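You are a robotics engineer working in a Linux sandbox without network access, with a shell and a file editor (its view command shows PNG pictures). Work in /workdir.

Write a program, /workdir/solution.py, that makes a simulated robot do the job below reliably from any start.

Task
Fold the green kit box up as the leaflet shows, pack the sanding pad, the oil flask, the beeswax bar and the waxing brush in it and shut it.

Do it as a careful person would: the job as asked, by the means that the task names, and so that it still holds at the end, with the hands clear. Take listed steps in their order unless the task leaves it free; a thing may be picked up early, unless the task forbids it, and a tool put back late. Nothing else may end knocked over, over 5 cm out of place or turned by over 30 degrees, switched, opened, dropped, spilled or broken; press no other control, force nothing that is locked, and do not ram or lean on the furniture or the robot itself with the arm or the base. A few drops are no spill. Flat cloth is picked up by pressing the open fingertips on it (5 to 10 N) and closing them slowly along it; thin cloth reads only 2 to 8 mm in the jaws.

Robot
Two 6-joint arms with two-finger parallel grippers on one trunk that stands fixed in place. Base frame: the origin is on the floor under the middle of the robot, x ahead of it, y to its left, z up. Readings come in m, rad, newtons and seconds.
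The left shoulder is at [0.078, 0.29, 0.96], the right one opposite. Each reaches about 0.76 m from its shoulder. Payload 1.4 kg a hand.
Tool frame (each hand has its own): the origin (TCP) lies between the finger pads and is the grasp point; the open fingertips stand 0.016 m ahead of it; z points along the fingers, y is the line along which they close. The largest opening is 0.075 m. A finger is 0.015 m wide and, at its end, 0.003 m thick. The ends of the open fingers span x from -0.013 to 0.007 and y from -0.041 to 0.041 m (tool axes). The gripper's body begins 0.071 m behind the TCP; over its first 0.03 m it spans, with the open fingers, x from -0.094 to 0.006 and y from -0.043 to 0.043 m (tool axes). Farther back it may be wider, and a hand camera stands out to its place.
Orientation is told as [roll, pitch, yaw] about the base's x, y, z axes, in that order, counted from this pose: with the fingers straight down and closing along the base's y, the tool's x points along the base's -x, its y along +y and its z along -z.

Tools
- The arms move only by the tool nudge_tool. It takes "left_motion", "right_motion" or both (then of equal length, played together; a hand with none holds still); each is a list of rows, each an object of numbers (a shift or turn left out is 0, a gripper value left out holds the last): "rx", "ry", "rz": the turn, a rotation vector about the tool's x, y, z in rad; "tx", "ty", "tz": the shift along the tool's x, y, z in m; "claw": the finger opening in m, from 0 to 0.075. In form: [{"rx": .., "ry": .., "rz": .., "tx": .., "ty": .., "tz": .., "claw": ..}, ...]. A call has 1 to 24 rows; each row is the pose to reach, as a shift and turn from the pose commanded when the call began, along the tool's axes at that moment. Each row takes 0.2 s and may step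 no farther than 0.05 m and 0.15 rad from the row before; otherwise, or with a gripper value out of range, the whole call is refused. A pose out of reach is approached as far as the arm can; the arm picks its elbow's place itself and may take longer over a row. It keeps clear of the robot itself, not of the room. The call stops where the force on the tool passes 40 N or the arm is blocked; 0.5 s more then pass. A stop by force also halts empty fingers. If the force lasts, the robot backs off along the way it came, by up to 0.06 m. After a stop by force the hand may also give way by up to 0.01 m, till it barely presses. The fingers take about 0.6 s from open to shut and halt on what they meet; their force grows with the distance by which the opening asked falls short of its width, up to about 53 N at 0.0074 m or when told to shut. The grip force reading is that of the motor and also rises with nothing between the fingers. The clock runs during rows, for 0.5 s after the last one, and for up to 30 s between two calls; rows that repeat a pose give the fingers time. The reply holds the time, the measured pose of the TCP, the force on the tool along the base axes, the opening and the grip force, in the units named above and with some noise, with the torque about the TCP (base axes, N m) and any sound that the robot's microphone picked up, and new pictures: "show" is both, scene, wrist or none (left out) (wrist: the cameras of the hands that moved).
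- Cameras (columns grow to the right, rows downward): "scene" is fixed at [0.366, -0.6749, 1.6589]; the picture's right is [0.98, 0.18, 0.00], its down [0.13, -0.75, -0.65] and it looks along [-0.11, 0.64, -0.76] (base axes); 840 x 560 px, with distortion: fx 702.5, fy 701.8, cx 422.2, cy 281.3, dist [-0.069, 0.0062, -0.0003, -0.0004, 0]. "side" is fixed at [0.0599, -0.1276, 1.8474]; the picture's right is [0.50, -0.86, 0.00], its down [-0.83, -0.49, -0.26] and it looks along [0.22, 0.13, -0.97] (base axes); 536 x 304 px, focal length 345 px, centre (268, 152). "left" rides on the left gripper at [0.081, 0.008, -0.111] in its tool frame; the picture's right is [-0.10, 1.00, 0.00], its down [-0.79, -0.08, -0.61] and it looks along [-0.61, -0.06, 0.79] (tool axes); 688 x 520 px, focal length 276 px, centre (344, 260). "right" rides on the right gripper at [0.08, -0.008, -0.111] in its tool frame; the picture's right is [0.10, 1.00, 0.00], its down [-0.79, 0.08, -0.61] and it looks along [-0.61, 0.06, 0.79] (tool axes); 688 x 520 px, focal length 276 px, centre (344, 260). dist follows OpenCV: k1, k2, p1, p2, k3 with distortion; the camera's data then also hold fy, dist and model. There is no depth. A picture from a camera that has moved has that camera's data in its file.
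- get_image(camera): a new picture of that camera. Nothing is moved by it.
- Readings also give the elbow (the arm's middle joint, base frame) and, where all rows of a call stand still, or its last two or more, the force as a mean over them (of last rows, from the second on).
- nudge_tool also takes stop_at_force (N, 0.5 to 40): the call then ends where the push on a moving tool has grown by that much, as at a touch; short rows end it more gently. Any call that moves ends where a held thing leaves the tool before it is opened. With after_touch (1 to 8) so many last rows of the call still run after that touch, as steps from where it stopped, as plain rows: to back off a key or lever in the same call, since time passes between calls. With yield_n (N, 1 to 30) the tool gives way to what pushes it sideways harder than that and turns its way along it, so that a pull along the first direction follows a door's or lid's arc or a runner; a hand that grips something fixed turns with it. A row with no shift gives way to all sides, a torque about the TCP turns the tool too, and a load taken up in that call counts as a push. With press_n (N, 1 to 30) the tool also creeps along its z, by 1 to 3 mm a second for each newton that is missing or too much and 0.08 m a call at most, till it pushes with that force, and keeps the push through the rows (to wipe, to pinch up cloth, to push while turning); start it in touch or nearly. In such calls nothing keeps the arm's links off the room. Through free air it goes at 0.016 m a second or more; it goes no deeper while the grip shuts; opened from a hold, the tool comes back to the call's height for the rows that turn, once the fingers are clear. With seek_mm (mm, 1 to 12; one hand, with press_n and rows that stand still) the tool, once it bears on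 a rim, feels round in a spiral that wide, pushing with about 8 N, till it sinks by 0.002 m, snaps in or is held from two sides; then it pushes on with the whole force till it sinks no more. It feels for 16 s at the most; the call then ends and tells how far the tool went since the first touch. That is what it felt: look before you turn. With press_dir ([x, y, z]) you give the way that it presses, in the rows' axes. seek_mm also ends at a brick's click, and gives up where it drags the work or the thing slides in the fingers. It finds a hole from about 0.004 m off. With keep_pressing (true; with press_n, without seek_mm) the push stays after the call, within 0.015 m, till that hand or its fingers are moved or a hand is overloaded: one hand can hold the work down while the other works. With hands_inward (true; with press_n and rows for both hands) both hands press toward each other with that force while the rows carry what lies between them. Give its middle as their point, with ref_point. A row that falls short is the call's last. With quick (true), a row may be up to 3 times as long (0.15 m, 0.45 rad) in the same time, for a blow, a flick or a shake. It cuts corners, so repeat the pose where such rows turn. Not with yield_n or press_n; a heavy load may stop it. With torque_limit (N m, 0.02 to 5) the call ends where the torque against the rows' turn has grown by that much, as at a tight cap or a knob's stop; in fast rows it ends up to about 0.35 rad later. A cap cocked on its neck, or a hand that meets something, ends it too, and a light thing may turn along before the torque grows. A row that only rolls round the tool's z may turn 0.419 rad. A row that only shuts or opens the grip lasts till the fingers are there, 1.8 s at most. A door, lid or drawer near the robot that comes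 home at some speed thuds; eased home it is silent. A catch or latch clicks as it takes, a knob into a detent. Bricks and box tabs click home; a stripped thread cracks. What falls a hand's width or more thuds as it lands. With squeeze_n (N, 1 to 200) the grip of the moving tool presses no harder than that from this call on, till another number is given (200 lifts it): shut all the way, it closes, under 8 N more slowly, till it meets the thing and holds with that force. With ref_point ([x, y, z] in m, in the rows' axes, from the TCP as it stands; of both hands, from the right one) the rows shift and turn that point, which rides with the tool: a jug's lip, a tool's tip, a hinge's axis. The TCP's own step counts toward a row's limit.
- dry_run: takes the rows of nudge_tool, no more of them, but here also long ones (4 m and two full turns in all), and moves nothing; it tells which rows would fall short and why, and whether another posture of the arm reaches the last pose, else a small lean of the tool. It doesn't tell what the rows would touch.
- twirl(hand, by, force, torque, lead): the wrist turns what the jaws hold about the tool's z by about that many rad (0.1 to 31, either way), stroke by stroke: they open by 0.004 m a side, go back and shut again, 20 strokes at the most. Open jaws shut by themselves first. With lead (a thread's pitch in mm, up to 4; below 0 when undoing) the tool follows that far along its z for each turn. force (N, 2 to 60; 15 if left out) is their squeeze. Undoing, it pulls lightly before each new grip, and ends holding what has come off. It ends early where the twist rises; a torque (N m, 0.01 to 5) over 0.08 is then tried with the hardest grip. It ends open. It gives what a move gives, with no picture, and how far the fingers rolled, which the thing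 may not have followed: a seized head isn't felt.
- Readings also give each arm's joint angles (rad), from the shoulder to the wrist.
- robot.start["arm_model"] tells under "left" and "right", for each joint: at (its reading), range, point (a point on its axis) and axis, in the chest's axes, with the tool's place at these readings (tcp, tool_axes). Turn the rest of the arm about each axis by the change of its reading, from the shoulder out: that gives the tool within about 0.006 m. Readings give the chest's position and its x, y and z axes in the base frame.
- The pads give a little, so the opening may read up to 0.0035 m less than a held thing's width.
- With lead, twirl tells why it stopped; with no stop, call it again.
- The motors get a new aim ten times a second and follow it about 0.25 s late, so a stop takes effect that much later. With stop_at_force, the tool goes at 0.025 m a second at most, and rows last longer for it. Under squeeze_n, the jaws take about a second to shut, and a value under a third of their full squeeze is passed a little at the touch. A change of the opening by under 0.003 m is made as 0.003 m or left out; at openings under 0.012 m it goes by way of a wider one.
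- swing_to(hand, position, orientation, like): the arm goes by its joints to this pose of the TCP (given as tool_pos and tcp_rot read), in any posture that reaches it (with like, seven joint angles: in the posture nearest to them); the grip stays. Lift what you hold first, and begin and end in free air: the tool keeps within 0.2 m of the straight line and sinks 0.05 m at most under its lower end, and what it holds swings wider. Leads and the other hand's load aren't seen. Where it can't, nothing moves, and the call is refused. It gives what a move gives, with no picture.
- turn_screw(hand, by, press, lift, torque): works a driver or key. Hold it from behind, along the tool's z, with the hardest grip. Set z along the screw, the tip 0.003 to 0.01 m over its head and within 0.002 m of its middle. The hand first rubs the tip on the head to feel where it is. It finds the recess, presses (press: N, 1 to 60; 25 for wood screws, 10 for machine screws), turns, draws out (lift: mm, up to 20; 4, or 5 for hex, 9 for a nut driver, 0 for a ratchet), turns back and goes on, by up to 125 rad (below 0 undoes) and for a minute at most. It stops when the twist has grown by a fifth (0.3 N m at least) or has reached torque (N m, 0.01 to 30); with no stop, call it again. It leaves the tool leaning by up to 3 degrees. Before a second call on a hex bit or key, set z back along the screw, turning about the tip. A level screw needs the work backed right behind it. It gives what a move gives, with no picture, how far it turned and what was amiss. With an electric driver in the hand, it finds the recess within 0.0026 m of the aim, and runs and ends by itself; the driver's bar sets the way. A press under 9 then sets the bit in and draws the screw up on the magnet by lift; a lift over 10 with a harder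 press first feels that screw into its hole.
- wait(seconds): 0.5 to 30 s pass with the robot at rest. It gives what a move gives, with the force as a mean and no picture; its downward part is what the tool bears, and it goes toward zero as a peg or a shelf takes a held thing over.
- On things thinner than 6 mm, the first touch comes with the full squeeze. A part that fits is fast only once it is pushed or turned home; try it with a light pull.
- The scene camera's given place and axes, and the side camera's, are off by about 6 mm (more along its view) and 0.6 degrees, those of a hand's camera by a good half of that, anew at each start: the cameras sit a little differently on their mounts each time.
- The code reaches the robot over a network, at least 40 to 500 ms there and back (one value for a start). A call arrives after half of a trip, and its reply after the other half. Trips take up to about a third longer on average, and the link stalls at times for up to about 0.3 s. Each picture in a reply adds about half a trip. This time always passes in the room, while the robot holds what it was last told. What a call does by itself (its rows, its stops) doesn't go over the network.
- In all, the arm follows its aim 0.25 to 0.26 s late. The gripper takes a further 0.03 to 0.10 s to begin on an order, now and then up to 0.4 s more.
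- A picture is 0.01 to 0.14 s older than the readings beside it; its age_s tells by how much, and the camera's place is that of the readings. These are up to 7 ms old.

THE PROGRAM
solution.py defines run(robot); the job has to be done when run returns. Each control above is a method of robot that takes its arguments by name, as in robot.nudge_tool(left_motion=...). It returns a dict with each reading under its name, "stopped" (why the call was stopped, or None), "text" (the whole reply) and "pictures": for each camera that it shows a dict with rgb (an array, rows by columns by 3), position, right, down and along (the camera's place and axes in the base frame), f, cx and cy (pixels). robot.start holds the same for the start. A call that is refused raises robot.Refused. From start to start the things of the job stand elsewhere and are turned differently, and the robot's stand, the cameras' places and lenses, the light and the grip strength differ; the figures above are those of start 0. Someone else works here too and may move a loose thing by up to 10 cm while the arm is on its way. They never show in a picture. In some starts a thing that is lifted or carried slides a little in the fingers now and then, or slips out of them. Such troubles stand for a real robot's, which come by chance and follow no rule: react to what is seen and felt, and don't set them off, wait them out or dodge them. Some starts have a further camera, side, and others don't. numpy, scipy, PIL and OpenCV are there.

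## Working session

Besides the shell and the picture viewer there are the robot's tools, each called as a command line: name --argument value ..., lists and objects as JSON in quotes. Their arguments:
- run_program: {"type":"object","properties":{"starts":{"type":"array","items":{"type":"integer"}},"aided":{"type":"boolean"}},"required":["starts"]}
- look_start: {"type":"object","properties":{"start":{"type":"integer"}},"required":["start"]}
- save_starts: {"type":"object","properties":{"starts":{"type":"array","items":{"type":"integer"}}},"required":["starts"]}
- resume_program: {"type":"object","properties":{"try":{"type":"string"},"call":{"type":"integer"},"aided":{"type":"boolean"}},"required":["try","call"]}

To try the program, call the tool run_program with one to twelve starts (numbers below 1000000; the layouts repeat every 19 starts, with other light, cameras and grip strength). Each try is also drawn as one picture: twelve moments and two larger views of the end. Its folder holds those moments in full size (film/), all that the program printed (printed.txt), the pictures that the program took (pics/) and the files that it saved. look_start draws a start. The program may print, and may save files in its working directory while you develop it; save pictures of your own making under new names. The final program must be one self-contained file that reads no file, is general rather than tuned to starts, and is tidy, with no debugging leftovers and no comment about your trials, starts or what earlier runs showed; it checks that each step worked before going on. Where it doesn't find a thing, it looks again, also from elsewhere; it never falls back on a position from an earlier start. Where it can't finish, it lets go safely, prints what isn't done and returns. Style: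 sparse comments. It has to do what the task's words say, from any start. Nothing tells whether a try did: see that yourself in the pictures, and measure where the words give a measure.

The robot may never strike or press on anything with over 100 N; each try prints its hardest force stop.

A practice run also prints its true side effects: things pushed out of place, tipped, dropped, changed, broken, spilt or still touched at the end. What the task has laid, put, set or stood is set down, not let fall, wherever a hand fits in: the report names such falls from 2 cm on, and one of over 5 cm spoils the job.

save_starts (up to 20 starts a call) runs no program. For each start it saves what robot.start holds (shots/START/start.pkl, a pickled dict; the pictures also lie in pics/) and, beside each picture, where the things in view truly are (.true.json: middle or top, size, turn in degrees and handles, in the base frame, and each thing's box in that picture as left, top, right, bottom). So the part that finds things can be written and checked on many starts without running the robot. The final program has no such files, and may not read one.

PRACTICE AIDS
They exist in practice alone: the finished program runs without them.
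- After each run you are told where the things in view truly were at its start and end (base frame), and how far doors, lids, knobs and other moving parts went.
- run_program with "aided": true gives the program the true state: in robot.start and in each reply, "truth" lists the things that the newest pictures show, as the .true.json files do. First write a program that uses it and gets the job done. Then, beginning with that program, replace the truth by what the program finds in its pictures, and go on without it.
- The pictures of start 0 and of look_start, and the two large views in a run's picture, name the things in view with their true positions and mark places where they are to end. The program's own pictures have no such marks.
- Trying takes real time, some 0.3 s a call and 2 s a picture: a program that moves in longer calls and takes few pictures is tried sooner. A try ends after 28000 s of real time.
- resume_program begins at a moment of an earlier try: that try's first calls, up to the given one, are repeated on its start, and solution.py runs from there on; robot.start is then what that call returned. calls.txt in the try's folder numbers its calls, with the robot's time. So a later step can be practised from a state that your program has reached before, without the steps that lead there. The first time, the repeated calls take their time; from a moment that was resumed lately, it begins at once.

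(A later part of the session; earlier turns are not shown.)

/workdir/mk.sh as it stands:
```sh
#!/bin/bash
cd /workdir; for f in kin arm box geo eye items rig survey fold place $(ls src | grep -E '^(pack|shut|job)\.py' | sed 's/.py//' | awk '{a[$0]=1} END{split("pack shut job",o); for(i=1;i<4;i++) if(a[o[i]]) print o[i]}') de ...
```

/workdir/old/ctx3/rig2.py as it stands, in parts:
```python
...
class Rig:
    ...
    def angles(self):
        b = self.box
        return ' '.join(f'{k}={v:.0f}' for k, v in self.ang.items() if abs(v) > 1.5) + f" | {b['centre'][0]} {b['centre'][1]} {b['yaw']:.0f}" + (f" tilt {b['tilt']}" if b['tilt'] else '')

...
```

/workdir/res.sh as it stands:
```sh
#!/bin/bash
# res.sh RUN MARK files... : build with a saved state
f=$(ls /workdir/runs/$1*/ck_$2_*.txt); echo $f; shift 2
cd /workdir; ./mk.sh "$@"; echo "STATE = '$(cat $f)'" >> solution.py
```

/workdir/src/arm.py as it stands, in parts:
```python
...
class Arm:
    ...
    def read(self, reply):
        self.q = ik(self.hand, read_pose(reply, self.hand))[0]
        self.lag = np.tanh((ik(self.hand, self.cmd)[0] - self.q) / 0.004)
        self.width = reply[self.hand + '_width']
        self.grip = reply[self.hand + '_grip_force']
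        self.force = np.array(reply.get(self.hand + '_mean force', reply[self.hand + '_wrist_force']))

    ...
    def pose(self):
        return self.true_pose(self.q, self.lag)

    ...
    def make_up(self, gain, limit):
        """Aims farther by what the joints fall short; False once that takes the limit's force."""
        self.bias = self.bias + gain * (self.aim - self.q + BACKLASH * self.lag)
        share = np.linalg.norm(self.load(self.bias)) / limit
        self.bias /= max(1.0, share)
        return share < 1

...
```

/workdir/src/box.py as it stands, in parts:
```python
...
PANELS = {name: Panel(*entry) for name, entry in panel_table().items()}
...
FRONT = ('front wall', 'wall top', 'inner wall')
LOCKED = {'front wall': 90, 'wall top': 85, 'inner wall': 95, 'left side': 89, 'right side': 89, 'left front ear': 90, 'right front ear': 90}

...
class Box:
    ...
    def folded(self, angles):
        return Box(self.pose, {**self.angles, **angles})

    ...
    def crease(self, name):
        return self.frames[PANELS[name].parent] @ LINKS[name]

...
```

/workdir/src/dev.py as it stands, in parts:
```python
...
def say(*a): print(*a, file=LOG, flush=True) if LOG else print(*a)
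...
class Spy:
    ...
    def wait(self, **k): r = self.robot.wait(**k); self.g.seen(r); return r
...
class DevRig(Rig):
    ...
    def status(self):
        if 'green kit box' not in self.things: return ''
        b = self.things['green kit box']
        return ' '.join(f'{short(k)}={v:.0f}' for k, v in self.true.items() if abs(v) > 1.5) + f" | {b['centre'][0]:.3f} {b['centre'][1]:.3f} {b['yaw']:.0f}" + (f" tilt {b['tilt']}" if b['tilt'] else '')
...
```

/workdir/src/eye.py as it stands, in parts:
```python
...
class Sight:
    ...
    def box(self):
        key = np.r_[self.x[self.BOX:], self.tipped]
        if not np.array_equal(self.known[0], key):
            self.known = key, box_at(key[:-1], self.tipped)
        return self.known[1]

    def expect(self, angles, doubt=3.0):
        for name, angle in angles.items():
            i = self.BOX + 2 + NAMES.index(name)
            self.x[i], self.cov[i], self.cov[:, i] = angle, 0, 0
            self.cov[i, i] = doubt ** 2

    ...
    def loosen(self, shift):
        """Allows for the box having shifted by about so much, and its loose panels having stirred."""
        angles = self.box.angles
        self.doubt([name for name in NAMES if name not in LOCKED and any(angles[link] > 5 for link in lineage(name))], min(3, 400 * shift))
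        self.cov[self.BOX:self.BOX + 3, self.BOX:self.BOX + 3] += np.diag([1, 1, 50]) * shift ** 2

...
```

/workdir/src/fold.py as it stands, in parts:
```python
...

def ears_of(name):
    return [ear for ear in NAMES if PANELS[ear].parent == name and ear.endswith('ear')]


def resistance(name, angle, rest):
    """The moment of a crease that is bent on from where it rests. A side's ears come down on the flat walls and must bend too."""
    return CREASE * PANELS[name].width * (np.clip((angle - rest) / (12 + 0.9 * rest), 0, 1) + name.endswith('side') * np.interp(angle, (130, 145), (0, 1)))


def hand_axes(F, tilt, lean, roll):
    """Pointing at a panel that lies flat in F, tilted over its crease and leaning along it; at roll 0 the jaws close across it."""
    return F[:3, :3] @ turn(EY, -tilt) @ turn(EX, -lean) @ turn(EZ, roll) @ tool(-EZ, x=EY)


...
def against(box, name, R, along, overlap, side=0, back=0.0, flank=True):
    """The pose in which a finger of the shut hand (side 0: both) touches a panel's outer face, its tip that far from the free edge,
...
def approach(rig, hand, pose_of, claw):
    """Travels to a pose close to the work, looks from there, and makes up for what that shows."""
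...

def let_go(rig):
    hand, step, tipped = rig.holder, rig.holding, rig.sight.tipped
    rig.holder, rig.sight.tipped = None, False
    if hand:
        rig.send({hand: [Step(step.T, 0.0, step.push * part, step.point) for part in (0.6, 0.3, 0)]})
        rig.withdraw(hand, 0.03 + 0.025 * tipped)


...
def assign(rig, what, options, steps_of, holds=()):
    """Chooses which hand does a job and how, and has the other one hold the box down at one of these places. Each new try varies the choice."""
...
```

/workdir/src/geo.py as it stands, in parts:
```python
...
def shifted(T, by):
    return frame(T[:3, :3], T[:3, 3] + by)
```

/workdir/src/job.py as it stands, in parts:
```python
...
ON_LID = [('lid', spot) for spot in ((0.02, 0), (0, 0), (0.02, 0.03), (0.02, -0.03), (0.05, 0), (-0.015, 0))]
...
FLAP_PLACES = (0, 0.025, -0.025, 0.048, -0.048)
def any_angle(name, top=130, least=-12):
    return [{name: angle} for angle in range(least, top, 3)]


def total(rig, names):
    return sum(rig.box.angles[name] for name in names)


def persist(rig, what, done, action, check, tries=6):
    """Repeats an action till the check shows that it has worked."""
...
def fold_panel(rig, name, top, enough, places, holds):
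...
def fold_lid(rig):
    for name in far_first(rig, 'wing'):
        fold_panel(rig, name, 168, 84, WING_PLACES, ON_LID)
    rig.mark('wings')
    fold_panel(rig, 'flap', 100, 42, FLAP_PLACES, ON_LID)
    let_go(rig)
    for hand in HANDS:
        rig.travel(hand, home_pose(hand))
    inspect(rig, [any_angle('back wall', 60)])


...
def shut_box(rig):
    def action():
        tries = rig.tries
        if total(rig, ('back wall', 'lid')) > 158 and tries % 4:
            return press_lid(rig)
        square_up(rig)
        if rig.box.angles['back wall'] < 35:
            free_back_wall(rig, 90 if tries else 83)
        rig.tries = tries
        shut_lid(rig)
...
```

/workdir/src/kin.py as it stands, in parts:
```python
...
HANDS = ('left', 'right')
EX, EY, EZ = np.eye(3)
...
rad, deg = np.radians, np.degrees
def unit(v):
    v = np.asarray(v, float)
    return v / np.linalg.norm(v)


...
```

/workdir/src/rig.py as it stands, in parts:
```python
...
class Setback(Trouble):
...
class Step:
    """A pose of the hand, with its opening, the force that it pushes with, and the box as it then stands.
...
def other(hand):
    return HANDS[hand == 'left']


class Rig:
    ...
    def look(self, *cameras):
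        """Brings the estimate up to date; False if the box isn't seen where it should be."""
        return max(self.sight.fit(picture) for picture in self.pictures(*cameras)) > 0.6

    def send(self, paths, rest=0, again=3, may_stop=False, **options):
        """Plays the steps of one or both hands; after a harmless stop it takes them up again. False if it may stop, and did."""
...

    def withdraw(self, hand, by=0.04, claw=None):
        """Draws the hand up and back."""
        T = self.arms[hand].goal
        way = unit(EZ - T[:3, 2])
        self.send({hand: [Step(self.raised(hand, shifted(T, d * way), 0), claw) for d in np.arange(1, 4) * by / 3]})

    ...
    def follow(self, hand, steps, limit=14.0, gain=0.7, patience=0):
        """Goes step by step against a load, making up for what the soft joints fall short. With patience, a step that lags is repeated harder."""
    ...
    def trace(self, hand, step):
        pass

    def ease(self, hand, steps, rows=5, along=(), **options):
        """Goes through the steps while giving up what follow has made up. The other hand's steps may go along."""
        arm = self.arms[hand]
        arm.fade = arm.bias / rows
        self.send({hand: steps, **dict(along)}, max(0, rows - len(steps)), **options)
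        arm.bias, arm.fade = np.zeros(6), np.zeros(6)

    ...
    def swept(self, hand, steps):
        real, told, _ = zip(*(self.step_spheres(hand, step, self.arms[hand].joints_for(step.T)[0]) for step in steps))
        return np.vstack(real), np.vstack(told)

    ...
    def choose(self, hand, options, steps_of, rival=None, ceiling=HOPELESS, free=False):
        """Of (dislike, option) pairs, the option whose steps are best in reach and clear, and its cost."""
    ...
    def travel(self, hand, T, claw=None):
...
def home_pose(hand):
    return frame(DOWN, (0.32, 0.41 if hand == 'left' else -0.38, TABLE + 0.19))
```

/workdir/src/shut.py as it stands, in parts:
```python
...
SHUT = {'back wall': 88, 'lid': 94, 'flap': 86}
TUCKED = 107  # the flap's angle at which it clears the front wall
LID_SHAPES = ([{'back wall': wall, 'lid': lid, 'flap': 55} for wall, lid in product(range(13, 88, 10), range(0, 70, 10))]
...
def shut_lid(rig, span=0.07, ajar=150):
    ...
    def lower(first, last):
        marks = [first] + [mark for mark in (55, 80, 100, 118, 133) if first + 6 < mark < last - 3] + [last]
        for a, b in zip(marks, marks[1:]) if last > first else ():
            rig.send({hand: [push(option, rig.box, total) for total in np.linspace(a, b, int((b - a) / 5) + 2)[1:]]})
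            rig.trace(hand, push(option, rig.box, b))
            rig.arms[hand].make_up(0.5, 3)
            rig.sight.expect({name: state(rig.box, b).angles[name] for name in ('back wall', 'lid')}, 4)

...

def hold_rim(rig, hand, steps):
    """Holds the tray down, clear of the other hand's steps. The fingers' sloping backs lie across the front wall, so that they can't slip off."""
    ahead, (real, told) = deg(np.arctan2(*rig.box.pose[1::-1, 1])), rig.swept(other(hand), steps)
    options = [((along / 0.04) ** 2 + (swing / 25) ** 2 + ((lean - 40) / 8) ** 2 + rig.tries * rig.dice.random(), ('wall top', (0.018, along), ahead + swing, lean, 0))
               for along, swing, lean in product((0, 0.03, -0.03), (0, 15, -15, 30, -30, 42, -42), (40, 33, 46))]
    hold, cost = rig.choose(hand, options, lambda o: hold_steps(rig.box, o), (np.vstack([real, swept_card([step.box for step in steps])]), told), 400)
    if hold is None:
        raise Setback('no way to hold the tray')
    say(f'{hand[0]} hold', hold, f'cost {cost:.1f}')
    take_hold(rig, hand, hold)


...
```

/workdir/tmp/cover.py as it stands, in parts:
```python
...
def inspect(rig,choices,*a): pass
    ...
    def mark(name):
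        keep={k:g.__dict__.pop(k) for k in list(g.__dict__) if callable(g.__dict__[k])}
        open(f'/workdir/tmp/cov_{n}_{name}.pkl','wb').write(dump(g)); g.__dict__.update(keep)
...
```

```bash
cd /workdir && python3 - <<'E'
import sys; sys.path.insert(0,'tmp'); from ed import *
cut('shut','TUCKED = 107','def hold_rim','''TUCKED = 115  # the flap's angle at which it clears the front wall well
LID_SHAPES = ([{**SHUT, 'back wall': wall, 'lid': lid} for wall, lid in product(range(13, 88, 10), range(0, 70, 10))]
              + [{**SHUT, 'lid': lid} for lid in (54, 60, 66, 72, 78, 83, 88)] + [SHUT])


def shut_lid(rig, ajar=148):
    """One hand pushes the lid over while the other holds the tray. Then that one tucks the flap in, and the lid is pressed home."""
    wall, lid, kept = (rig.box.angles[name] for name in ('back wall', 'lid', 'flap'))
    # A lid that is bent already is not pushed till the back wall stands, or its wings would sweep the ears along.
    rest, bent = wall + lid, lid > 22 and wall < 80
    start = 90 + lid if bent else rest

    def state(total, flap=kept):
        upright = min(89, wall + (total - rest) * (1 if bent else 0.88))
        return rig.box.folded({'back wall': upright, 'lid': total - upright, 'flap': flap})

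    def push(option, total, back=0.0, more=0.0, reach=None):
        along, tilt, lean, roll, last, far = option
        now = state(total)
        R = hand_axes(now.crease('back wall'), -np.interp(total, (60, 150), (tilt, last)), lean, roll)
        reach = reach or np.interp(total, (45, 95), (0.118, far))
        T, (out, _) = against(now, 'lid', R, along, PANELS['lid'].length - reach, back=back, flank=total < 65)
        arm = out + PANELS['back wall'].length * np.cos(rad(now.angles['lid']))
        load = max(resistance('lid', now.angles['lid'], lid) / max(out, 0.05), resistance('back wall', now.angles['back wall'], wall) / arm * (total < 135))
        normal = now.frames['lid'][:3, 2]
        return Step(T, 0.0, more * normal, box=now, normal=normal, load=load * (back <= 0))

    def prop(option, angle, back=0.0):
        along, _, lean, roll, _, _ = option
        now = rig.box.folded({'back wall': angle})
        R = hand_axes(now.crease('back wall'), -np.interp(angle, (60, 90), (25, 40)), lean, roll)
        T, _ = against(now, 'back wall', R, along, 0.016, back=back)
        return Step(T, 0.0, box=now, normal=now.frames['back wall'][:3, 2], load=(back <= 0) * resistance('back wall', angle + 1, wall) / 0.045)

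    def tuck(option, total, flap, back=0.0):
        along, tilt, lean, roll = option
        now = state(total, flap)
        T, _ = against(now, 'flap', hand_axes(now.crease('front wall'), -tilt, lean, roll), along, 0.018, back=back, flank=False)
        return Step(T, 0.0, now.frames['flap'][:3, 2] * resistance('flap', flap, kept) / 0.027, box=now)

    def steps_of(option):
        first = [prop(option, wall, 0.012), prop(option, 90)] if bent else [push(option, rest, 0.012)]
        return first + [push(option, total) for total in (45, 65, 90, 120, 150) if total > start] + [push(option, 183, more=10)]

    options = [((along / 0.03) ** 2 + ((tilt - 50) / 15) ** 2 + (lean / 25) ** 2 + ((last - 35) / 15) ** 2 + (0.1 - far) * 30, (along, tilt, lean, roll, last, far))
               for along, tilt, lean, roll, last, far in product((0, 0.025, -0.025), (50, 40, 62), (0, 15, -15, 30, -30), (0, 180), (35, 20, 45), (0.1, 0.085))]
    hand, option = assign(rig, 'shut the lid', options, steps_of)
    helper, ajar, way = other(hand), max(ajar, start + 3), rig.box.pose[:3, 1]
    options = [((along / 0.025) ** 2 + ((tilt - 40) / 15) ** 2 + (lean / 30) ** 2 + (roll % 90 != 0) * 0.3 + rig.tries * rig.dice.random(), (along, tilt, lean, roll))
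               for along, tilt, lean, roll in product((0, 0.02, -0.02), (45, 35, 25, 15), (0, 15, -15, 30, -30, 42, -42), range(0, 360, 45))]
    poke, cost = rig.choose(helper, options, lambda o: [tuck(o, ajar, kept, 0.012), tuck(o, 166, TUCKED)], rig.swept(hand, [push(option, total) for total in (ajar, 168)]), 400)
    if poke is None:
        raise Setback('no way to tuck the flap in')
    say(f'{helper[0]} tuck', poke, f'cost {cost:.1f}')

    if rest < 140:
        hold_rim(rig, helper, [steps_of(option)[0], push(option, min(start, 130)), push(option, 143)])
    approach(rig, hand, lambda: steps_of(option)[0].T, 0.0)
    if bent:
        rig.follow(hand, [prop(option, angle) for angle in np.linspace(wall, 90, 7)], limit=9, patience=1)
        rig.send({hand: [push(option, start + 2, reach=reach) for reach in (0.002, 0.01, 0.02, 0.04)]})
        rig.ease(hand, [push(option, start + 2, more=1, reach=reach) for reach in np.linspace(0.04, option[-1], 5)])
    rig.follow(hand, [push(option, total) for total in np.r_[np.linspace(start, ajar, int((ajar - start) / 9) + 2)[1:], ajar]], limit=5)
    rig.sight.expect({name: state(ajar).angles[name] for name in ('back wall', 'lid')}, 4)
    let_go(rig, 0)
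    rig.travel(helper, shifted(tuck(poke, ajar, kept, 0.012).T, 0.02 * way), 0.0)
    rig.sight.loosen(0.006)
    rig.look('scene', helper)
    seen = np.clip(total_of(rig, BACK), ajar - 8, ajar + 8)
    rig.follow(helper, [tuck(poke, seen, kept, back) for back in (0.012, 0.004)], limit=2)
    stages = [(seen, flap) for flap in np.linspace(kept, TUCKED, 4)[1:]] + [(total, TUCKED) for total in np.linspace(seen, 169, 7)[1:]]
    for total, flap in stages:
        tucking, pushing_on = tuck(poke, total, flap), push(option, total + ajar - seen)
        rig.send({helper: [tucking], hand: [pushing_on]})
        rig.trace(helper, tucking)
        rig.trace(hand, pushing_on)
        rig.arms[hand].make_up(0.4, 3)
        rig.arms[helper].make_up(0.5, 3)
    rig.ease(helper, [Step(shifted(tucking.T, d * (way + EZ))) for d in (0, 0.005, 0.012, 0.025, 0.04)])
    rig.ease(hand, [push(option, total, more=more) for total, more in ((172, 2), (175, 3), (178, 4), (181, 5), (183, 8), (183, 12), (183, 12))])
    last = push(option, 183)
    rig.trace(hand, last)
    rig.send({hand: [push(option, 183, more=more) for more in (8, 4, 0)] + [Step(shifted(last.T, z * EZ)) for z in (0.01, 0.03, 0.06)]})
    rig.sight.expect(SHUT, 4)


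''')
s=open('src/job.py').read()
s=s.replace('''def total(rig, names):
    return sum(rig.box.angles[name] for name in names)


''','').replace("total(rig, ('back wall', 'lid'))","total_of(rig, BACK)").replace("total(rig, ","total_of(rig, ")
s=s.replace("fold_panel(rig, 'flap', 100, 42, FLAP_PLACES, ON_LID)","fold_panel(rig, 'flap', 168, 78, FLAP_PLACES, ON_LID)")
open('src/job.py','w').write(s)
sub('fold','def ears_of(name):','''def total_of(rig, names):
    return sum(rig.box.angles[name] for name in names)


def ears_of(name):''')
sub('box',"LOCKED = {","BACK = ('back wall', 'lid')\nLOCKED = {")
sub('fold','def let_go(rig):','def let_go(rig, rise=1):')
sub('fold','rig.withdraw(hand, 0.03 + 0.025 * tipped)','rig.withdraw(hand, 0.03 + 0.025 * (tipped or not rise), rise=rise)')
sub('rig','def withdraw(self, hand, by=0.04, claw=None):','def withdraw(self, hand, by=0.04, claw=None, rise=1):')
sub('rig','way = unit(EZ - T[:3, 2])\n        self.send({hand: [Step(self.raised','way = unit(rise * EZ - T[:3, 2])\n        self.send({hand: [Step(self.raised')
sub('shut',"for name in ('back wall', 'lid')}","for name in BACK}")
s=open('tmp/b4.py').read().replace('fl=52','fl=86'); open('tmp/b4.py','w').write(s)
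E
grep -n "total(" src/*.py | head; grep -n "BACK\b" src/*.py | grep -v SETBACK | cut -c1-80; export OMP_NUM_THREADS=1 OPENBLAS_NUM_THREADS=1; time python3 tmp/b4.py 9 14:bw=50,li=52 8:err=.006 6:bw=16,li=34 2>&1 | cut -c1-200
```

```text
src/box.py:46:BACK = ('back wall', 'lid')
src/job.py:137:        if total_of(rig, BACK) > 158 and tries % 4:
src/job.py:145:    persist(rig, 'shut the lid', lambda: total_of(rig, BACK) > 17
src/shut.py:68:    rig.sight.expect({name: state(ajar).angles[name] for name in 
src/shut.py:73:    seen = np.clip(total_of(rig, BACK), ajar - 8, ajar + 8)
sh n9 s9 [0.378, 0.139]->[0.377, 0.139] 17/0: 28/37/95 28/37/95 28/37/95 29/37/95 could not shut the lid maxflap 160 setb [] cost [(shut 0), (tuck 0), (hold 1)]
sh n14 s114 [0.385, 0.132]->[0.385, 0.132] 50/52: 76/57/96 61/55/95 61/56/95 60/57/96 could not shut the lid maxflap 160 setb [the right hand did not go the right hand did not go the right hand did no
sh n8 s208 [0.365, 0.233]->[0.365, 0.159] 17/0: 28/40/95 28/40/95 28/40/95 28/40/95 could not shut the lid maxflap 160 setb [] cost [(shut 0), (tuck 0), (hold 1)]
sh n6 s306 [0.415, 0.202]->[0.415, 0.202] 16/34: 19/34/86 19/34/86 19/34/86 19/34/86 could not shut the lid maxflap 160 setb [] cost []
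real	2m23.219s
user	4m17.675s
sys	0m0.569s
```

```bash
cd /workdir && sed -n 1,42p tmp/b_sh_9.txt | cut -c1-150; sed -n 1,12p tmp/b_sh_306.txt | cut -c1-150
```

```text
=> 3 bw=19 fl=86 lbe=84 rbe=84 | 0.378 0.139 180
=> 4 bw=19 fl=86 lbe=84 rbe=84 | 0.378 0.139 180
r shut the lid (0, 50, 0, 180, 35, 0.1) cost 0.0 reach 0.0 {}
l tuck (0, 45, 0, 0) cost 0.1
l hold ('wall top', (0.018, 0), np.float64(75.00028776183534), 40, 0) cost 1.5
   7 l  err [-0.5 -0.5 -0.9] load [0.  0.3 0.2] w -2/-1 g 45 bw=19 fl=86 lbe=84 rbe=84 | 0.378 0.139 180
   11 r  err [-1.  -0.1 -0.4] load [ 0.  -0.1  0.1] w -2/-1 g 45 bw=19 fl=86 lbe=84 rbe=84 | 0.378 0.139 180
   12 r bw:27 err [ 0.1 -0.2  0.4] load [-0.1  0.1  0.2] w -2/0 g 45 bw=25 fl=86 lbe=84 rbe=84 | 0.378 0.139 180
   13 r bw:34 li:2 err [ 0.3 -0.4  0.7] load [0.2 0.5 0.4] w -2/0 g 45 bw=32 li=4 fl=86 lbe=85 rbe=85 | 0.378 0.139 180
   14 r bw:42 li:3 err [0.4 0.4 1.5] load [0.1 0.4 0.3] w -2/0 g 45 bw=40 li=5 fl=86 lbe=86 rbe=86 | 0.378 0.139 180
   15 r bw:49 li:4 err [ 0.5 -0.8  1. ] load [0.1 1.1 0.3] w -2/0 g 45 bw=47 li=6 fl=86 lbe=87 rbe=87 | 0.378 0.139 180
   16 r bw:57 li:5 err [ 0.8 -1.6  0.2] load [0.1 1.4 0.4] w -2/0 g 45 bw=54 li=7 fl=86 lbe=87 rbe=87 | 0.378 0.139 180
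   17 r bw:65 li:6 err [ 0.8 -0.7  1.5] load [0.  1.4 0. ] w -2/0 g 45 bw=62 li=9 fl=86 lbe=88 rbe=88 | 0.378 0.139 180
   18 r bw:72 li:7 err [ 0.7 -0.1  3.9] load [ 0.2  1.8 -0.8] w -2/0 g 45 bw=70 li=9 fl=86 lbe=88 rbe=88 | 0.378 0.139 180
   19 r bw:80 li:8 err [1.2 0.1 4.2] load [ 0.   1.5 -0.8] w -2/0 g 45 bw=78 li=9 fl=86 lbe=89 rbe=89 | 0.378 0.139 180
   20 r bw:87 li:9 err [1.5 1.  5.3] load [-0.   1.3 -1. ] w -2/0 g 45 bw=87 li=9 fl=86 lbe=90 rbe=90 | 0.378 0.139 180
   21 r bw:89 li:16 err [1.5 1.3 5.6] load [-0.   1.5 -1.3] w -2/0 g 45 bw=90 li=13 fl=86 lbe=90 rbe=90 | 0.378 0.139 180
   22 r bw:89 li:25 err [1.5 1.2 5.9] load [ 0.   1.6 -1.6] w -2/0 g 45 bw=90 li=22 fl=86 lbe=90 rbe=90 | 0.378 0.139 180
   23 r bw:89 li:33 err [1.4 2.3 5.7] load [-0.1  1.4 -1.7] w -2/0 g 45 bw=90 li=31 fl=86 lbe=90 rbe=90 | 0.378 0.139 180
   24 r bw:89 li:42 err [1.4 3.2 5.2] load [-0.1  1.1 -1.9] w -2/0 g 45 bw=90 li=40 fl=86 lbe=90 rbe=90 | 0.378 0.139 180
   25 r bw:89 li:50 err [1.4 3.9 4.7] load [-0.2  0.7 -2.1] w -2/0 g 45 bw=90 li=49 fl=86 lbe=90 rbe=90 | 0.378 0.139 180
   26 r bw:89 li:59 err [1.4 4.5 3.8] load [-0.3  0.3 -2.3] w -2/0 g 45 bw=90 li=58 fl=86 lbe=90 rbe=90 | 0.378 0.139 180
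   27 r bw:89 li:59 err [1.4 4.5 3.8] load [-0.3  0.4 -2.4] w -2/0 g 45 bw=90 li=58 fl=86 lbe=90 rbe=90 | 0.377 0.139 180
   32 l  err [-0.1 -0.5  0.1] load [0.  0.2 0.2] w -2/0 g 45 bw=90 li=58 fl=85 lbe=90 rbe=90 | 0.377 0.139 180
   33 l  err [0.3 0.2 0.7] load [ 0.  0. -0.] w -2/0 g 45 bw=90 li=58 fl=85 lbe=90 rbe=90 | 0.377 0.139 180
   34 l fl:96 err [ 0.5  1.1 -0.3] load [-0.1 -1.3 -0.8] w -2/0 g 45 bw=90 li=59 fl=92 lbe=90 rbe=90 | 0.377 0.139 180
   34 r  err [3.3 3.5 2.5] load [-0.4  0.7 -2.2] w -2/0 g 45 bw=90 li=59 fl=92 lbe=90 rbe=90 | 0.377 0.139 180
   35 l fl:105 err [ 0.5  1.2 -2.1] load [-0.4 -2.  -0.5] w -2/0 g 45 bw=88 li=63 fl=98 lbe=90 rbe=90 | 0.377 0.139 180
   35 r  err [3.3 2.3 1. ] load [-0.7  0.4 -1.9] w -2/0 g 45 bw=88 li=63 fl=98 lbe=90 rbe=90 | 0.377 0.139 180
   36 l fl:115 err [ 0.5  0.6 -2.2] load [-0.5 -2.6  0.2] w -2/0 g 45 bw=86 li=65 fl=104 lbe=90 rbe=90 | 0.377 0.139 180
   36 r  err [3.3 0.4 0.9] load [-0.9  0.7 -2.1] w -2/0 g 45 bw=86 li=65 fl=104 lbe=90 rbe=90 | 0.377 0.139 180
   37 l li:64 fl:115 err [ 0.5 -1.1  0.7] load [-0.3 -2.   0.7] w -2/0 g 45 bw=85 li=67 fl=104 lbe=90 rbe=90 | 0.377 0.139 180
   37 r li:62 err [ 3.2 -1.6  2.8] load [-0.9  1.6 -3.1] w -2/0 g 45 bw=85 li=67 fl=104 lbe=90 rbe=90 | 0.377 0.139 180
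   38 l li:68 fl:115 err [ 0.5 -0.9 -0. ] load [-0.5 -1.8  0.8] w -2/0 g 45 bw=85 li=70 fl=104 lbe=90 rbe=90 | 0.377 0.139 180
   38 r li:65 err [ 3.2 -1.3  2.3] load [-1.1  1.8 -3.2] w -2/0 g 45 bw=85 li=70 fl=104 lbe=90 rbe=90 | 0.377 0.139 180
   39 l li:71 fl:115 err [ 0.4 -0.4  0.2] load [-0.6 -1.9  0.8] w -2/0 g 45 bw=86 li=73 fl=104 lbe=90 rbe=90 | 0.377 0.139 180
   39 r li:68 err [ 3.2 -0.9  2.5] load [-1.1  1.8 -3.3] w -2/0 g 45 bw=86 li=73 fl=104 lbe=90 rbe=90 | 0.377 0.139 180
   40 l li:74 fl:115 err [ 0.4 -0.3  0.4] load [-0.6 -1.9  0.7] w -2/0 g 45 bw=86 li=75 fl=104 lbe=90 rbe=90 | 0.377 0.139 180
   40 r li:71 err [ 3.2 -0.9  2.6] load [-1.1  1.9 -3.3] w -2/0 g 45 bw=86 li=75 fl=104 lbe=90 rbe=90 | 0.377 0.139 180
   41 l li:77 fl:115 err [ 0.4 -0.2  0.5] load [-0.6 -2.   0.6] w -2/0 g 45 bw=86 li=78 fl=104 lbe=90 rbe=90 | 0.377 0.139 180
   41 r li:75 err [ 3.1 -0.8  2.7] load [-1.1  2.  -3.2] w -2/0 g 45 bw=86 li=78 fl=104 lbe=90 rbe=90 | 0.377 0.139 180
   42 l li:80 fl:115 err [0.4 0.1 0.6] load [-0.7 -2.2  0.5] w -2/0 g 45 bw=86 li=81 fl=104 lbe=90 rbe=90 | 0.377 0.139 180
=> 3 bw=19 li=34 fl=86 lbe=84 rbe=84 | 0.415 0.202 180
=> 4 bw=19 li=34 fl=86 lbe=84 rbe=84 | 0.415 0.202 180
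SETBACK no way to shut the lid
  SWING left None
  SWING right None
  SWING left None
  SWING right None
=> bw=19 li=34 fl=86 lbe=84 rbe=84 | 0.415 0.202 180
=> 22 bw=19 li=34 fl=86 lbe=84 rbe=84 | 0.415 0.202 180
l fold the left back ear (0.047, 'left', 0, 0, 0, 0, 1) cost 0.0 reach 0.0 {}
   25 l  err [-0.9 -3.3  0.7] load [0.2 0.4 0.2] w 26/-1 g 0 bw=19 li=34 fl=86 lbe=84 rbe=84 | 0.415 0.202 180
   26 l  err [-1.1  1.9 -2.6] load [0.2 0.2 0.6] w 26/26 g 0 bw=19 li=34 fl=86 lbe=84 rbe=84 | 0.415 0.202 180
```

```bash
cd /workdir && sed -n 43,47p tmp/b_sh_9.txt | cut -c1-150; cat > src/p2.py <<'E'
SHUT_TRIES = 2
def play(g):
    g.verbose = True
    fold_panel(g, 'flap', 168, 78, FLAP_PLACES, ON_LID)
    let_go(g)
    for hand in HANDS: g.travel(hand, home_pose(hand))
    inspect(g, [any_angle('back wall', 60)])
    g.mark('flap')
    stages(g,'shut','shut')
    g.robot.wait(seconds=10); say('END', g.status())
E
./res.sh 046_start41 packed p1 p2
```

```text
   42 r li:78 err [ 3.1 -0.6  2.8] load [-1.1  2.1 -3.2] w -2/0 g 45 bw=86 li=81 fl=104 lbe=90 rbe=90 | 0.377 0.139 180
   44 r li:94 err [1.8 0.6 2.6] load [ -0.1  -0.5 -11.7] w -2/0 g 45 bw=88 li=95 fl=96 lbe=90 rbe=90 | 0.377 0.139 180
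  SWING left None
  SWING right None
=> bw=28 li=37 fl=95 lbe=89 rbe=89 | 0.377 0.139 180
/workdir/runs/046_start41/ck_packed_799.txt
```

resume_program --try "046_start41" --call 799 --aided true

```text
start 41: the program ran to its end; ended at 1455 s after 191 calls; force stops 0; side effects: none; picture: runs/048_start41/film.png
truly, at the start (base frame, m): green kit box middle [0.442, 0.1, 0.741], turned 171.0 degrees; sanding pad middle [0.408, -0.318, 0.749], turned -165.0 degrees; green kit box inside top [0.442, 0.098, 0.743], turned 171.0 degrees; oil flask middle [0.565, -0.262, 0.749], turned -95.0 degrees; beeswax bar middle [0.713, -0.293, 0.749], turned -4.0 degrees; waxing brush middle [0.376, -0.245, 0.749], turned -156.0 degrees; green kit box right back ear middle [0.309, 0.021, 0.741], turned to 0.0 degrees (shut 90.0, open 0.0); green kit box right side middle [0.325, 0.119, 0.741], turned to -0.0 degrees (shut 90.0, open 0.0); green kit box right lid wing middle [0.304, -0.079, 0.741], turned to 0.0 degrees (shut 90.0, open 0.0); green kit box back wall middle [0.426, 0.001, 0.741], turned to -0.0 degrees (shut 90.0, open 0.0); green kit box lid flap middle [0.395, -0.183, 0.741], turned to 0.0 degrees (shut 90.0, open 0.0); green kit box right front ear middle [0.342, 0.218, 0.741], turned to -0.0 degrees (shut 90.0, open 0.0); green kit box lid middle [0.41, -0.094, 0.741], turned to 0.0 degrees (shut 90.0, open 0.0); green kit box front wall middle [0.459, 0.199, 0.741], turned to -0.0 degrees (shut 90.0, open 0.0); green kit box wall top middle [0.463, 0.229, 0.741], turned to -0.0 degrees (shut 90.0, open 0.0); green kit box left back ear middle [0.542, -0.018, 0.741], turned to 0.0 degrees (shut 90.0, open 0.0)
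truly, at the end (base frame, m): green kit box middle [0.436, 0.143, 0.741], turned -178.0 degrees; sanding pad middle [0.476, 0.17, 0.752], turned 179.0 degrees; green kit box inside top [0.436, 0.142, 0.743], turned -178.0 degrees; oil flask middle [0.399, 0.162, 0.752], turned -180.0 degrees; beeswax bar middle [0.471, 0.112, 0.752], turned 1.0 degrees; waxing brush middle [0.391, 0.109, 0.752], turned -179.0 degrees; green kit box right front ear middle [0.371, 0.213, 0.768], turned to 89.6 degrees (shut 90.0, open 0.0); green kit box wall top middle [0.434, 0.214, 0.795], turned to 82.2 degrees (shut 90.0, open 0.0); green kit box right side middle [0.344, 0.141, 0.768], turned to 89.2 degrees (shut 90.0, open 0.0); green kit box inner wall middle [0.434, 0.211, 0.769], turned to 96.9 degrees (shut 90.0, open 0.0); green kit box front wall middle [0.434, 0.218, 0.768], turned to 89.5 degrees (shut 90.0, open 0.0); green kit box right back ear middle [0.375, 0.068, 0.768], turned to 83.9 degrees (shut 90.0, open 0.0); green kit box right lid wing middle [0.351, 0.013, 0.843], turned to 86.5 degrees (shut 90.0, open 0.0); green kit box left side middle [0.528, 0.146, 0.768], turned to 88.9 degrees (shut 90.0, open 0.0); green kit box back wall middle [0.438, 0.046, 0.755], turned to 30.9 degrees (shut 90.0, open 0.0); green kit box left back ear middle [0.5, 0.071, 0.769], turned to 83.4 degrees (shut 90.0, open 0.0)
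truly, parts that move: green kit box right back ear turns from 90 (shut) to 0 (open) degrees: 0 at the start, 0 to 99.7 on the way, 83.9 at the end; green kit box right side turns from 90 (shut) to 0 (open) degrees: -0 at the start, -0 to 89.4 on the way, 89.2 at the end; green kit box right lid wing turns from 90 (shut) to 0 (open) degrees: 0 at the start, 0 to 88 on the way, 86.5 at the end; green kit box back wall turns from 90 (shut) to 0 (open) degrees: -0 at the start, -0.1 to 90.5 on the way, 30.9 at the end; green kit box lid flap turns from 90 (shut) to 0 (open) degrees: 0 at the start, 0 to 168.4 on the way, 81.8 at the end; green kit box right front ear turns from 90 (shut) to 0 (open) degrees: -0 at the start, -0 to 90.5 on the way, 89.6 at the end; green kit box lid turns from 90 (shut) to 0 (open) degrees: 0 at the start, -2.2 to 92.3 on the way, 36.8 at the end; green kit box front wall turns from 90 (shut) to 0 (open) degrees: -0 at the start, -0 to 90.5 on the way, 89.5 at the end
TROUBLE could not shut the lid
```

```bash
cd /workdir; cat > sl.sh <<'E'
#!/bin/bash
# sl.sh RUN [from-regex] [width]: shut log without the tray's angles
sed -E 's/(fw|wt|iw|[lr]s|[lr]fe|[lr]w)=\S+ //g; s/ w [0-9-]+\/[0-9-]+ g [0-9]+//; s/np.float64//; s/ +/ /g' runs/$1*/log.txt | sed -n "/${2:-.}/,\$p" | cut -c1-${3:-150}
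E
chmod +x sl.sh; ./sl.sh 048 . | grep -vE "^ [0-9]+ [lr] err" | head -90
```

```text
 801 look left 0.84 [ 0.2 -1.4 -0.2] pose [-15.3 -4.8] -0.1 
 holder left tip err [-6.7 2.9 -6.2] load [ 0.3 0.5 -14.7] F [-1.5 0.9 19.6]
r fold the flap ((0, -15, 0, 180), ('lid', (0.02, 0), 180, 38, 180)) cost 0.6 reach 0.0 {}
 805 look right 0.95 [ 0.1 -0.4 0.3] bw:15/-0
 811 r fl:63 err [-0.6 -0.6 -4. ] load [0.1 0.6 0.3] fl=65 lbe=80 rbe=83 | 0.449 0.139 -180
 812 r fl:71 err [-0.7 0.4 -2.9] load [-0.2 0.5 1.9] fl=74 lbe=80 rbe=83 | 0.449 0.139 -180
 813 r fl:80 err [-0.8 0. -1.3] load [0.1 1. 0.6] fl=82 lbe=80 rbe=83 | 0.449 0.139 -180
 814 r fl:89 err [-0.5 2.8 0.8] load [0.3 2.3 0.1] fl=94 lbe=80 rbe=83 | 0.449 0.139 -180
 815 r fl:98 err [-0.1 2. 0.4] load [ 0.1 2.5 -0.5] fl=101 lbe=80 rbe=83 | 0.449 0.139 -180
 816 r fl:107 err [-0.3 2.5 -0.4] load [-0.3 2.3 -0.6] fl=110 lbe=80 rbe=83 | 0.449 0.139 -180
 817 r fl:115 err [-0.1 2.6 -1.4] load [ 0.3 2.2 -1.4] fl=119 lbe=80 rbe=83 | 0.449 0.139 -180
 818 r fl:124 err [0.2 0.5 0.4] load [ 0.5 1.9 -1.9] fl=123 lbe=80 rbe=83 | 0.449 0.139 -180
 819 r fl:133 err [ 0.2 0.2 -0.1] load [ 0.3 1.2 -2.1] fl=132 lbe=80 rbe=83 | 0.449 0.139 -180
 820 r fl:142 err [-0.5 -0.7 -2.1] load [ 0.3 0.5 -2. ] fl=142 lbe=80 rbe=83 | 0.449 0.139 -180
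 821 r fl:150 err [-0.5 -1.6 -1.2] load [ 0.4 -0.1 -2.7] fl=149 lbe=80 rbe=83 | 0.449 0.139 -180
 822 r fl:159 err [-0.2 -2.3 0.1] load [ 0.5 -0.5 -3.2] fl=155 lbe=80 rbe=83 | 0.449 0.139 -180
 823 r fl:168 err [-0.4 -2.2 -1.9] load [-0.1 -1.3 -2.4] fl=168 lbe=80 rbe=83 | 0.449 0.139 -180
 824 r fl:168 err [-0.7 -2.2 -2. ] load [ 0. -1.1 -2.2] fl=168 lbe=80 rbe=83 | 0.449 0.139 -180
=> 830 fl=90 lbe=80 rbe=83 | 0.449 0.139 -180 || m 32 v1 bw:15/-0 
=> 836 bw=2 fl=90 lbe=80 rbe=83 | 0.449 0.139 -180 || m 31 v0 pose [-15.6 -5.5] -0.2 
MARK flap 836 t 1263.7 bw=2 fl=90 lbe=80 rbe=83 | 0.449 0.139 -180
GOAL [415. 133.5] 0.0 bw=2 fl=90 lbe=80 rbe=83 | 0.449 0.139 -180
l shift the box ('front wall', 0, 0, -1) cost 0.0 reach 0.0 {}
 838 look left 0.97 [ 0. -0.3 -0.1] pose [-15.4 -5.2] 0.1 
 847 look scene left 0.97 [-2.8 -2.4 -0.3] pose [-15.2 -5.7] -0.5 
=> 849 bw=2 fl=90 lbe=80 rbe=83 | 0.434 0.141 -179 || m 8 v0 pose [-14.9 -5.9] -0.5 
l fold the left back ear (0.047, 'left', 14, 0, 0, 0, 1) cost 0.5 reach 0.0 {}
 851 look left 0.94 [-0.1 -1.1 -0.3] pose [-15.1 -5.2] -0.5 
 856 l lbe:89 err [ 0.1 -1. -1.8] load [-0.4 0.1 1.4] bw=2 fl=90 lbe=87 rbe=83 | 0.434 0.141 -179
 857 l lbe:95 err [ 0.7 -0.5 0.2] load [ 0.4 -0.2 0.3] bw=2 fl=90 lbe=94 rbe=83 | 0.434 0.141 -179
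 858 l lbe:99 err [ 0.1 -0.1 0.6] load [ 0.2 -0.2 0.2] bw=2 fl=90 lbe=98 rbe=83 | 0.434 0.141 -179
 859 l lbe:102 err [-0.5 -0.4 0.3] load [-0.3 0.1 0.9] bw=2 fl=90 lbe=101 rbe=83 | 0.434 0.141 -179
=> 865 bw=2 fl=90 lbe=82 rbe=83 | 0.434 0.142 -179 || m 14 v1 pose [-13.9 -6.6] -0.5 
=> 869 bw=2 fl=90 lbe=82 rbe=83 | 0.434 0.142 -179 || m 9 v1 pose [-14.4 -6.5] -0.4 
r shut the lid (0, 50, 0, 180, 45, 0.1) cost 0.5 reach 0.0 {'arm': -44}
l tuck (0, 45, 0, 0) cost 0.1
l hold ('wall top', (0.018, 0), (75.58377172412368), 40, 0) cost 1.2
 872 look left 0.95 [ 1.1 -1. 0.3] pose [-15.7 -6.5] -0.5 
 876 look right 0.89 [-0.7 1. 0.8] pose [-16. -7.4] -0.3 fl:85/90
 878 r bw:9 fl:88 err [ 0. -16.4 -9.1] load [-0.3 5.9 -0.8] bw=4 li=-2 fl=90 lbe=82 rbe=83 | 0.434 0.142 -179
 879 r bw:17 li:2 fl:88 err [ 0.1 -17.4 -2.3] load [1.2 8.1 0.6] bw=14 li=-2 fl=90 lbe=82 rbe=83 | 0.434 0.143 -179
 880 r bw:25 li:3 fl:88 err [-2. 9.9 11.9] load [1.2 0. 2.6] bw=27 li=5 fl=90 lbe=82 rbe=83 | 0.435 0.144 -178
 881 r bw:32 li:4 fl:88 err [-2. 6.6 4.7] load [-0.1 -0.6 0.8] bw=32 li=6 fl=90 lbe=82 rbe=83 | 0.435 0.144 -178
 882 r bw:40 li:5 fl:88 err [-2.1 6. 1.7] load [ 0.3 -0.9 0.8] bw=40 li=5 fl=90 lbe=82 rbe=83 | 0.435 0.144 -178
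 883 r bw:47 li:6 fl:88 err [-1.9 1.6 -1.3] load [ 0.2 -0.1 0.2] bw=47 li=5 fl=90 lbe=82 rbe=83 | 0.435 0.144 -178
 884 r bw:55 li:7 fl:88 err [-1.2 1.3 -1.6] load [0.2 0.1 0.1] bw=55 li=5 fl=90 lbe=82 rbe=83 | 0.435 0.144 -178
 885 r bw:62 li:8 fl:88 err [-1.6 -0.7 -3. ] load [-0. 0.2 0.4] bw=62 li=6 fl=90 lbe=82 rbe=83 | 0.435 0.144 -178
 886 r bw:70 li:9 fl:88 err [-1.1 2.3 2.7] load [0.3 0.2 0.3] bw=71 li=8 fl=90 lbe=82 rbe=83 | 0.435 0.144 -178
 887 r bw:77 li:10 fl:88 err [-0.6 -0.2 0.4] load [ 0.4 0.9 -0.2] bw=78 li=8 fl=90 lbe=82 rbe=83 | 0.435 0.144 -178
 888 r bw:85 li:11 fl:88 err [-0.4 0.6 -0.5] load [0.1 0.5 0.1] bw=86 li=8 fl=90 lbe=82 rbe=83 | 0.435 0.144 -178
 889 r bw:89 li:16 fl:88 err [ 0.6 1.1 -0.6] load [0.1 0.3 0.2] bw=90 li=12 fl=90 lbe=82 rbe=83 | 0.435 0.144 -178
 890 r bw:89 li:25 fl:88 err [ 1. -1.4 -0.4] load [-0.1 0.7 0. ] bw=90 li=20 fl=90 lbe=82 rbe=83 | 0.435 0.144 -178
 891 r bw:89 li:33 fl:88 err [1.7 0.7 1.4] load [ 0.4 1.2 -0.1] bw=90 li=29 fl=90 lbe=82 rbe=83 | 0.435 0.144 -178
 892 r bw:89 li:42 fl:88 err [1.5 0.5 2. ] load [-0.1 0.7 -0.4] bw=91 li=37 fl=90 lbe=82 rbe=83 | 0.435 0.144 -178
 893 r bw:89 li:50 fl:88 err [1.5 1.5 2.5] load [ 0.2 1.2 -1.1] bw=90 li=46 fl=90 lbe=82 rbe=83 | 0.434 0.144 -178
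 894 r bw:89 li:59 fl:88 err [0.9 0.7 4.3] load [-0.3 0.5 -0.9] bw=90 li=54 fl=90 lbe=82 rbe=83 | 0.434 0.144 -178
 895 r bw:89 li:59 fl:88 err [1.2 1.6 3.1] load [-0.4 0.3 -1. ] bw=90 li=54 fl=90 lbe=82 rbe=83 | 0.434 0.144 -178
 900 look scene left 1.00 [-0.1 -4. 0.1] pose [-15.1 -6.6] -1.1 fl:85/90
 901 l fl:88 err [ 0. -1.6 -0.6] load [0.2 1. 1.2] bw=90 li=55 fl=90 lbe=82 rbe=83 | 0.434 0.145 -178
 902 l fl:88 err [-0.5 -1.2 -0.7] load [-0. 1.2 1.2] bw=90 li=55 fl=90 lbe=82 rbe=83 | 0.434 0.145 -178
 903 l fl:97 err [-0.2 0.7 0.9] load [0.2 0.3 0.6] bw=90 li=57 fl=94 lbe=82 rbe=83 | 0.434 0.145 -178
 903 r li:59 fl:88 err [ 0. 1. -0.8] load [-0.5 -0.1 -0.4] bw=90 li=57 fl=94 lbe=82 rbe=83 | 0.434 0.145 -178
 904 l fl:106 err [-0. 2.1 0.1] load [-0.2 -1. -0.1] bw=90 li=58 fl=104 lbe=82 rbe=83 | 0.434 0.145 -178
 904 r li:59 fl:88 err [-0.2 0.8 -0.6] load [-0.1 0.3 -0.4] bw=90 li=58 fl=104 lbe=82 rbe=83 | 0.434 0.145 -178
 905 l fl:115 err [-0.5 0.9 -0.4] load [-0.4 -1.6 -0.1] bw=89 li=59 fl=119 lbe=82 rbe=83 | 0.434 0.145 -178
 905 r li:59 fl:88 err [-0.2 0.6 -0.9] load [-0.1 0.3 -0.1] bw=89 li=59 fl=119 lbe=82 rbe=83 | 0.434 0.145 -178
 906 l li:59 fl:115 err [-1.5 -1.2 0.1] load [ 0.1 -1.6 0.3] bw=88 li=63 fl=120 lbe=82 rbe=83 | 0.434 0.145 -178
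 906 r li:63 fl:88 err [-0.1 -1.1 0.9] load [-0. 0.9 -0.6] bw=88 li=63 fl=120 lbe=82 rbe=83 | 0.434 0.145 -178
 907 l li:63 fl:115 err [-0.7 -0.1 -0.3] load [ 0.2 -1.8 -0. ] bw=89 li=67 fl=119 lbe=82 rbe=83 | 0.434 0.145 -178
 907 r li:67 fl:88 err [-0.1 -0.4 0.4] load [-0. 0.9 -0.8] bw=89 li=67 fl=119 lbe=82 rbe=83 | 0.434 0.145 -178
 908 l li:68 fl:115 err [-0.6 0. -0.5] load [ 0.2 -1.8 0.2] bw=89 li=70 fl=119 lbe=82 rbe=83 | 0.434 0.145 -178
 908 r li:71 fl:88 err [-0.4 0. 1.1] load [ 0.2 1.1 -1.3] bw=89 li=70 fl=119 lbe=82 rbe=83 | 0.434 0.145 -178
 909 l li:72 fl:115 err [-0.1 -0.7 0.6] load [ 0.3 -1.8 0.2] bw=90 li=72 fl=123 lbe=82 rbe=83 | 0.435 0.145 -179
 909 r li:76 fl:88 err [0.1 1. 2.3] load [ 0.8 2. -1.3] bw=90 li=72 fl=123 lbe=82 rbe=83 | 0.435 0.145 -179
 910 l li:76 fl:115 err [ 0.4 -0.7 0.4] load [ 0.2 -1.7 0.3] bw=90 li=76 fl=122 lbe=82 rbe=83 | 0.435 0.145 -179
 910 r li:80 fl:88 err [0.3 2.6 3.4] load [-0.1 0.2 -1.2] bw=90 li=76 fl=122 lbe=82 rbe=83 | 0.435 0.145 -179
 911 l li:80 fl:115 err [-0. -1.4 0.2] load [-0.1 -1.2 0.8] bw=90 li=81 fl=122 lbe=82 rbe=83 | 0.435 0.145 -179
 911 r li:84 fl:88 err [0.6 2.4 3. ] load [ 0.1 0.4 -1.5] bw=90 li=81 fl=122 lbe=82 rbe=83 | 0.435 0.145 -179
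 913 r li:94 fl:88 err [-2.2 -2.9 -5.3] load [ -0.1 0. -12.2] bw=90 li=92 fl=90 lbe=82 rbe=83 | 0.434 0.144 -179
 SWING left None
 SWING right None
=> 929 bw=27 li=37 fl=82 lbe=83 rbe=84 | 0.435 0.144 -178 || m 0 v0 pose [-14.6 -8.1] -1.7 bw:33/27 li:30/37 fl:86/82 
=> 931 bw=27 li=37 fl=82 lbe=83 rbe=84 | 0.435 0.144 -178 || m 8 v0 pose [-13.9 -8. ] -0.7 
l fold the left back ear (0.047, 'right', 14, 0, 0, 0, 1) cost 0.8 reach 0.0 {'box': -4}
 933 look left 0.74 [ 0.2 -0.1 -0.3] pose [-14. -7.6] -0.9 
 938 l lbe:90 err [ 1.5 -0.6 0.8] load [-0.1 -0.1 0.7] bw=31 li=37 fl=82 lbe=88 rbe=84 | 0.435 0.144 -178
 939 l lbe:96 err [ 1.5 -0.7 2.6] load [ 0.3 -0.1 -0.2] bw=32 li=37 fl=82 lbe=94 rbe=84 | 0.435 0.144 -178
 940 l lbe:99 err [ 1.6 -0.5 2.5] load [ 0.5 -0.1 -0.8] bw=32 li=37 fl=82 lbe=98 rbe=84 | 0.435 0.144 -178
 941 l lbe:102 err [1. 0.3 0.4] load [ 0.1 -0. -0.3] bw=32 li=37 fl=82 lbe=101 rbe=84 | 0.435 0.144 -178
=> 947 bw=30 li=37 fl=82 lbe=83 rbe=84 | 0.436 0.143 -179 || m 12 v1 pose [-14.4 -6.6] 0.2 
```

```bash
cd /workdir && sed -n 4,24p tmp/b_sh_114.txt | cut -c1-150 | sed -E 's/ w [0-9-]+\/[0-9-]+ g [0-9]+//'; ./sl.sh 048 '^=> 947' | grep -vE "^ [0-9]+ [lr] err" | head -40 | cut -c1-130
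```

```text
   5 l  err [-0.7 -0.5 -1.1] load [0.1 0.3 0.3] bw=53 li=52 fl=86 lbe=87 rbe=87 | 0.385 0.132 182
   9 r  err [-4.4  0.7 -3.6] load [ 0.2 -1.   1.6] bw=53 li=52 fl=86 lbe=87 rbe=87 | 0.385 0.132 182
   10 r  err [2.  1.  3.2] load [ 0.2 -0.2 -0.1] bw=53 li=52 fl=86 lbe=87 rbe=87 | 0.385 0.132 182
   11 r bw:59 err [ 2.9 -0.5  2.6] load [ 0.   0.1 -0.1] bw=53 li=52 fl=86 lbe=87 rbe=87 | 0.385 0.132 182
   12 r bw:65 err [ 2.6 -0.4  1.9] load [0.  0.1 1. ] bw=60 li=53 fl=86 lbe=88 rbe=88 | 0.385 0.132 182
   13 r bw:71 err [ 2.5 -1.3  1.8] load [0.1 0.8 0.4] bw=64 li=53 fl=86 lbe=88 rbe=88 | 0.385 0.133 182
   14 r bw:78 err [ 2.6 -2.5  1.3] load [0.1 1.6 0.2] bw=67 li=53 fl=86 lbe=88 rbe=88 | 0.385 0.133 182
   15 r bw:84 err [ 2.6 -1.5  2.1] load [0.1 2.1 0.1] bw=75 li=53 fl=86 lbe=89 rbe=89 | 0.385 0.133 182
   16 r bw:90 err [ 2.6 -2.2  2.4] load [ 0.2  3.  -0.1] bw=80 li=53 fl=86 lbe=89 rbe=89 | 0.385 0.133 182
SETBACK the right hand did not go where it was told
  SWING right None
  TRAVEL right cost 16
  SWING left None
  SWING left None
  SWING right None
=> bw=76 li=57 fl=96 lbe=90 rbe=90 | 0.385 0.132 183
r shut the lid (0, 50, -15, 180, 35, 0.1) cost 0.4 reach 0.0 {}
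l tuck (0, 45, 0, 0) cost 0.1
l hold ('wall top', (0.018, 0), np.float64(62.583467604939386), 40, 0) cost 1.9
   38 l  err [-0.1 -0.1 -0.3] load [0.  0.1 0. ] bw=76 li=57 fl=96 lbe=90 rbe=90 | 0.385 0.132 183
   42 r  err [-0.   0.8  0.5] load [ 0.  -0.1 -0.3] bw=75 li=57 fl=96 lbe=90 rbe=90 | 0.385 0.132 183
=> 947 bw=30 li=37 fl=82 lbe=83 rbe=84 | 0.436 0.143 -179 || m 12 v1 pose [-14.4 -6.6] 0.2 
=> 951 bw=30 li=37 fl=82 lbe=83 rbe=84 | 0.436 0.143 -179 || m 9 v1 pose [-14.3 -6.9] -0.0 
l fold the right back ear (0.047, 'left', 14, 0, 0, 0, 1) cost 1.0 reach 0.0 {'box': -5}
 953 look left 0.94 [ 0.4 0. -0.2] pose [-14.1 -7.2] 0.0 
 958 l rbe:90 err [-0.2 1. -2.4] load [-0.4 0.1 2.9] bw=32 li=37 fl=82 lbe=84 rbe=90 | 0.436 0.143 -179
 959 l rbe:96 err [-0.5 0.1 -1.5] load [-0.4 0.2 2.8] bw=32 li=37 fl=82 lbe=84 rbe=95 | 0.436 0.143 -179
 960 l rbe:99 err [-0.8 0.8 -1.1] load [-0.1 -0. 2.1] bw=32 li=37 fl=82 lbe=84 rbe=99 | 0.436 0.143 -179
 961 l rbe:102 err [ 1.2 -1.3 2.7] load [ 0. -0.1 0.5] bw=33 li=37 fl=82 lbe=84 rbe=100 | 0.436 0.143 -179
=> 967 bw=31 li=37 fl=82 lbe=83 rbe=84 | 0.436 0.143 -178 || m 7 v1 pose [-13.8 -7.8] -0.8 
SETBACK no way to shut the lid
 SWING left None
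 SWING right None
 SWING left None
 SWING right None
=> 990 bw=31 li=37 fl=82 lbe=83 rbe=84 | 0.436 0.143 -178 || m 0 v0 pose [-15.3 -10.3] -1.4 fl:86/82 BADEST
TROUBLE could not shut the lid
END 990 1454.7 bw=31 li=37 fl=82 lbe=83 rbe=84 | 0.436 0.143 -178
```

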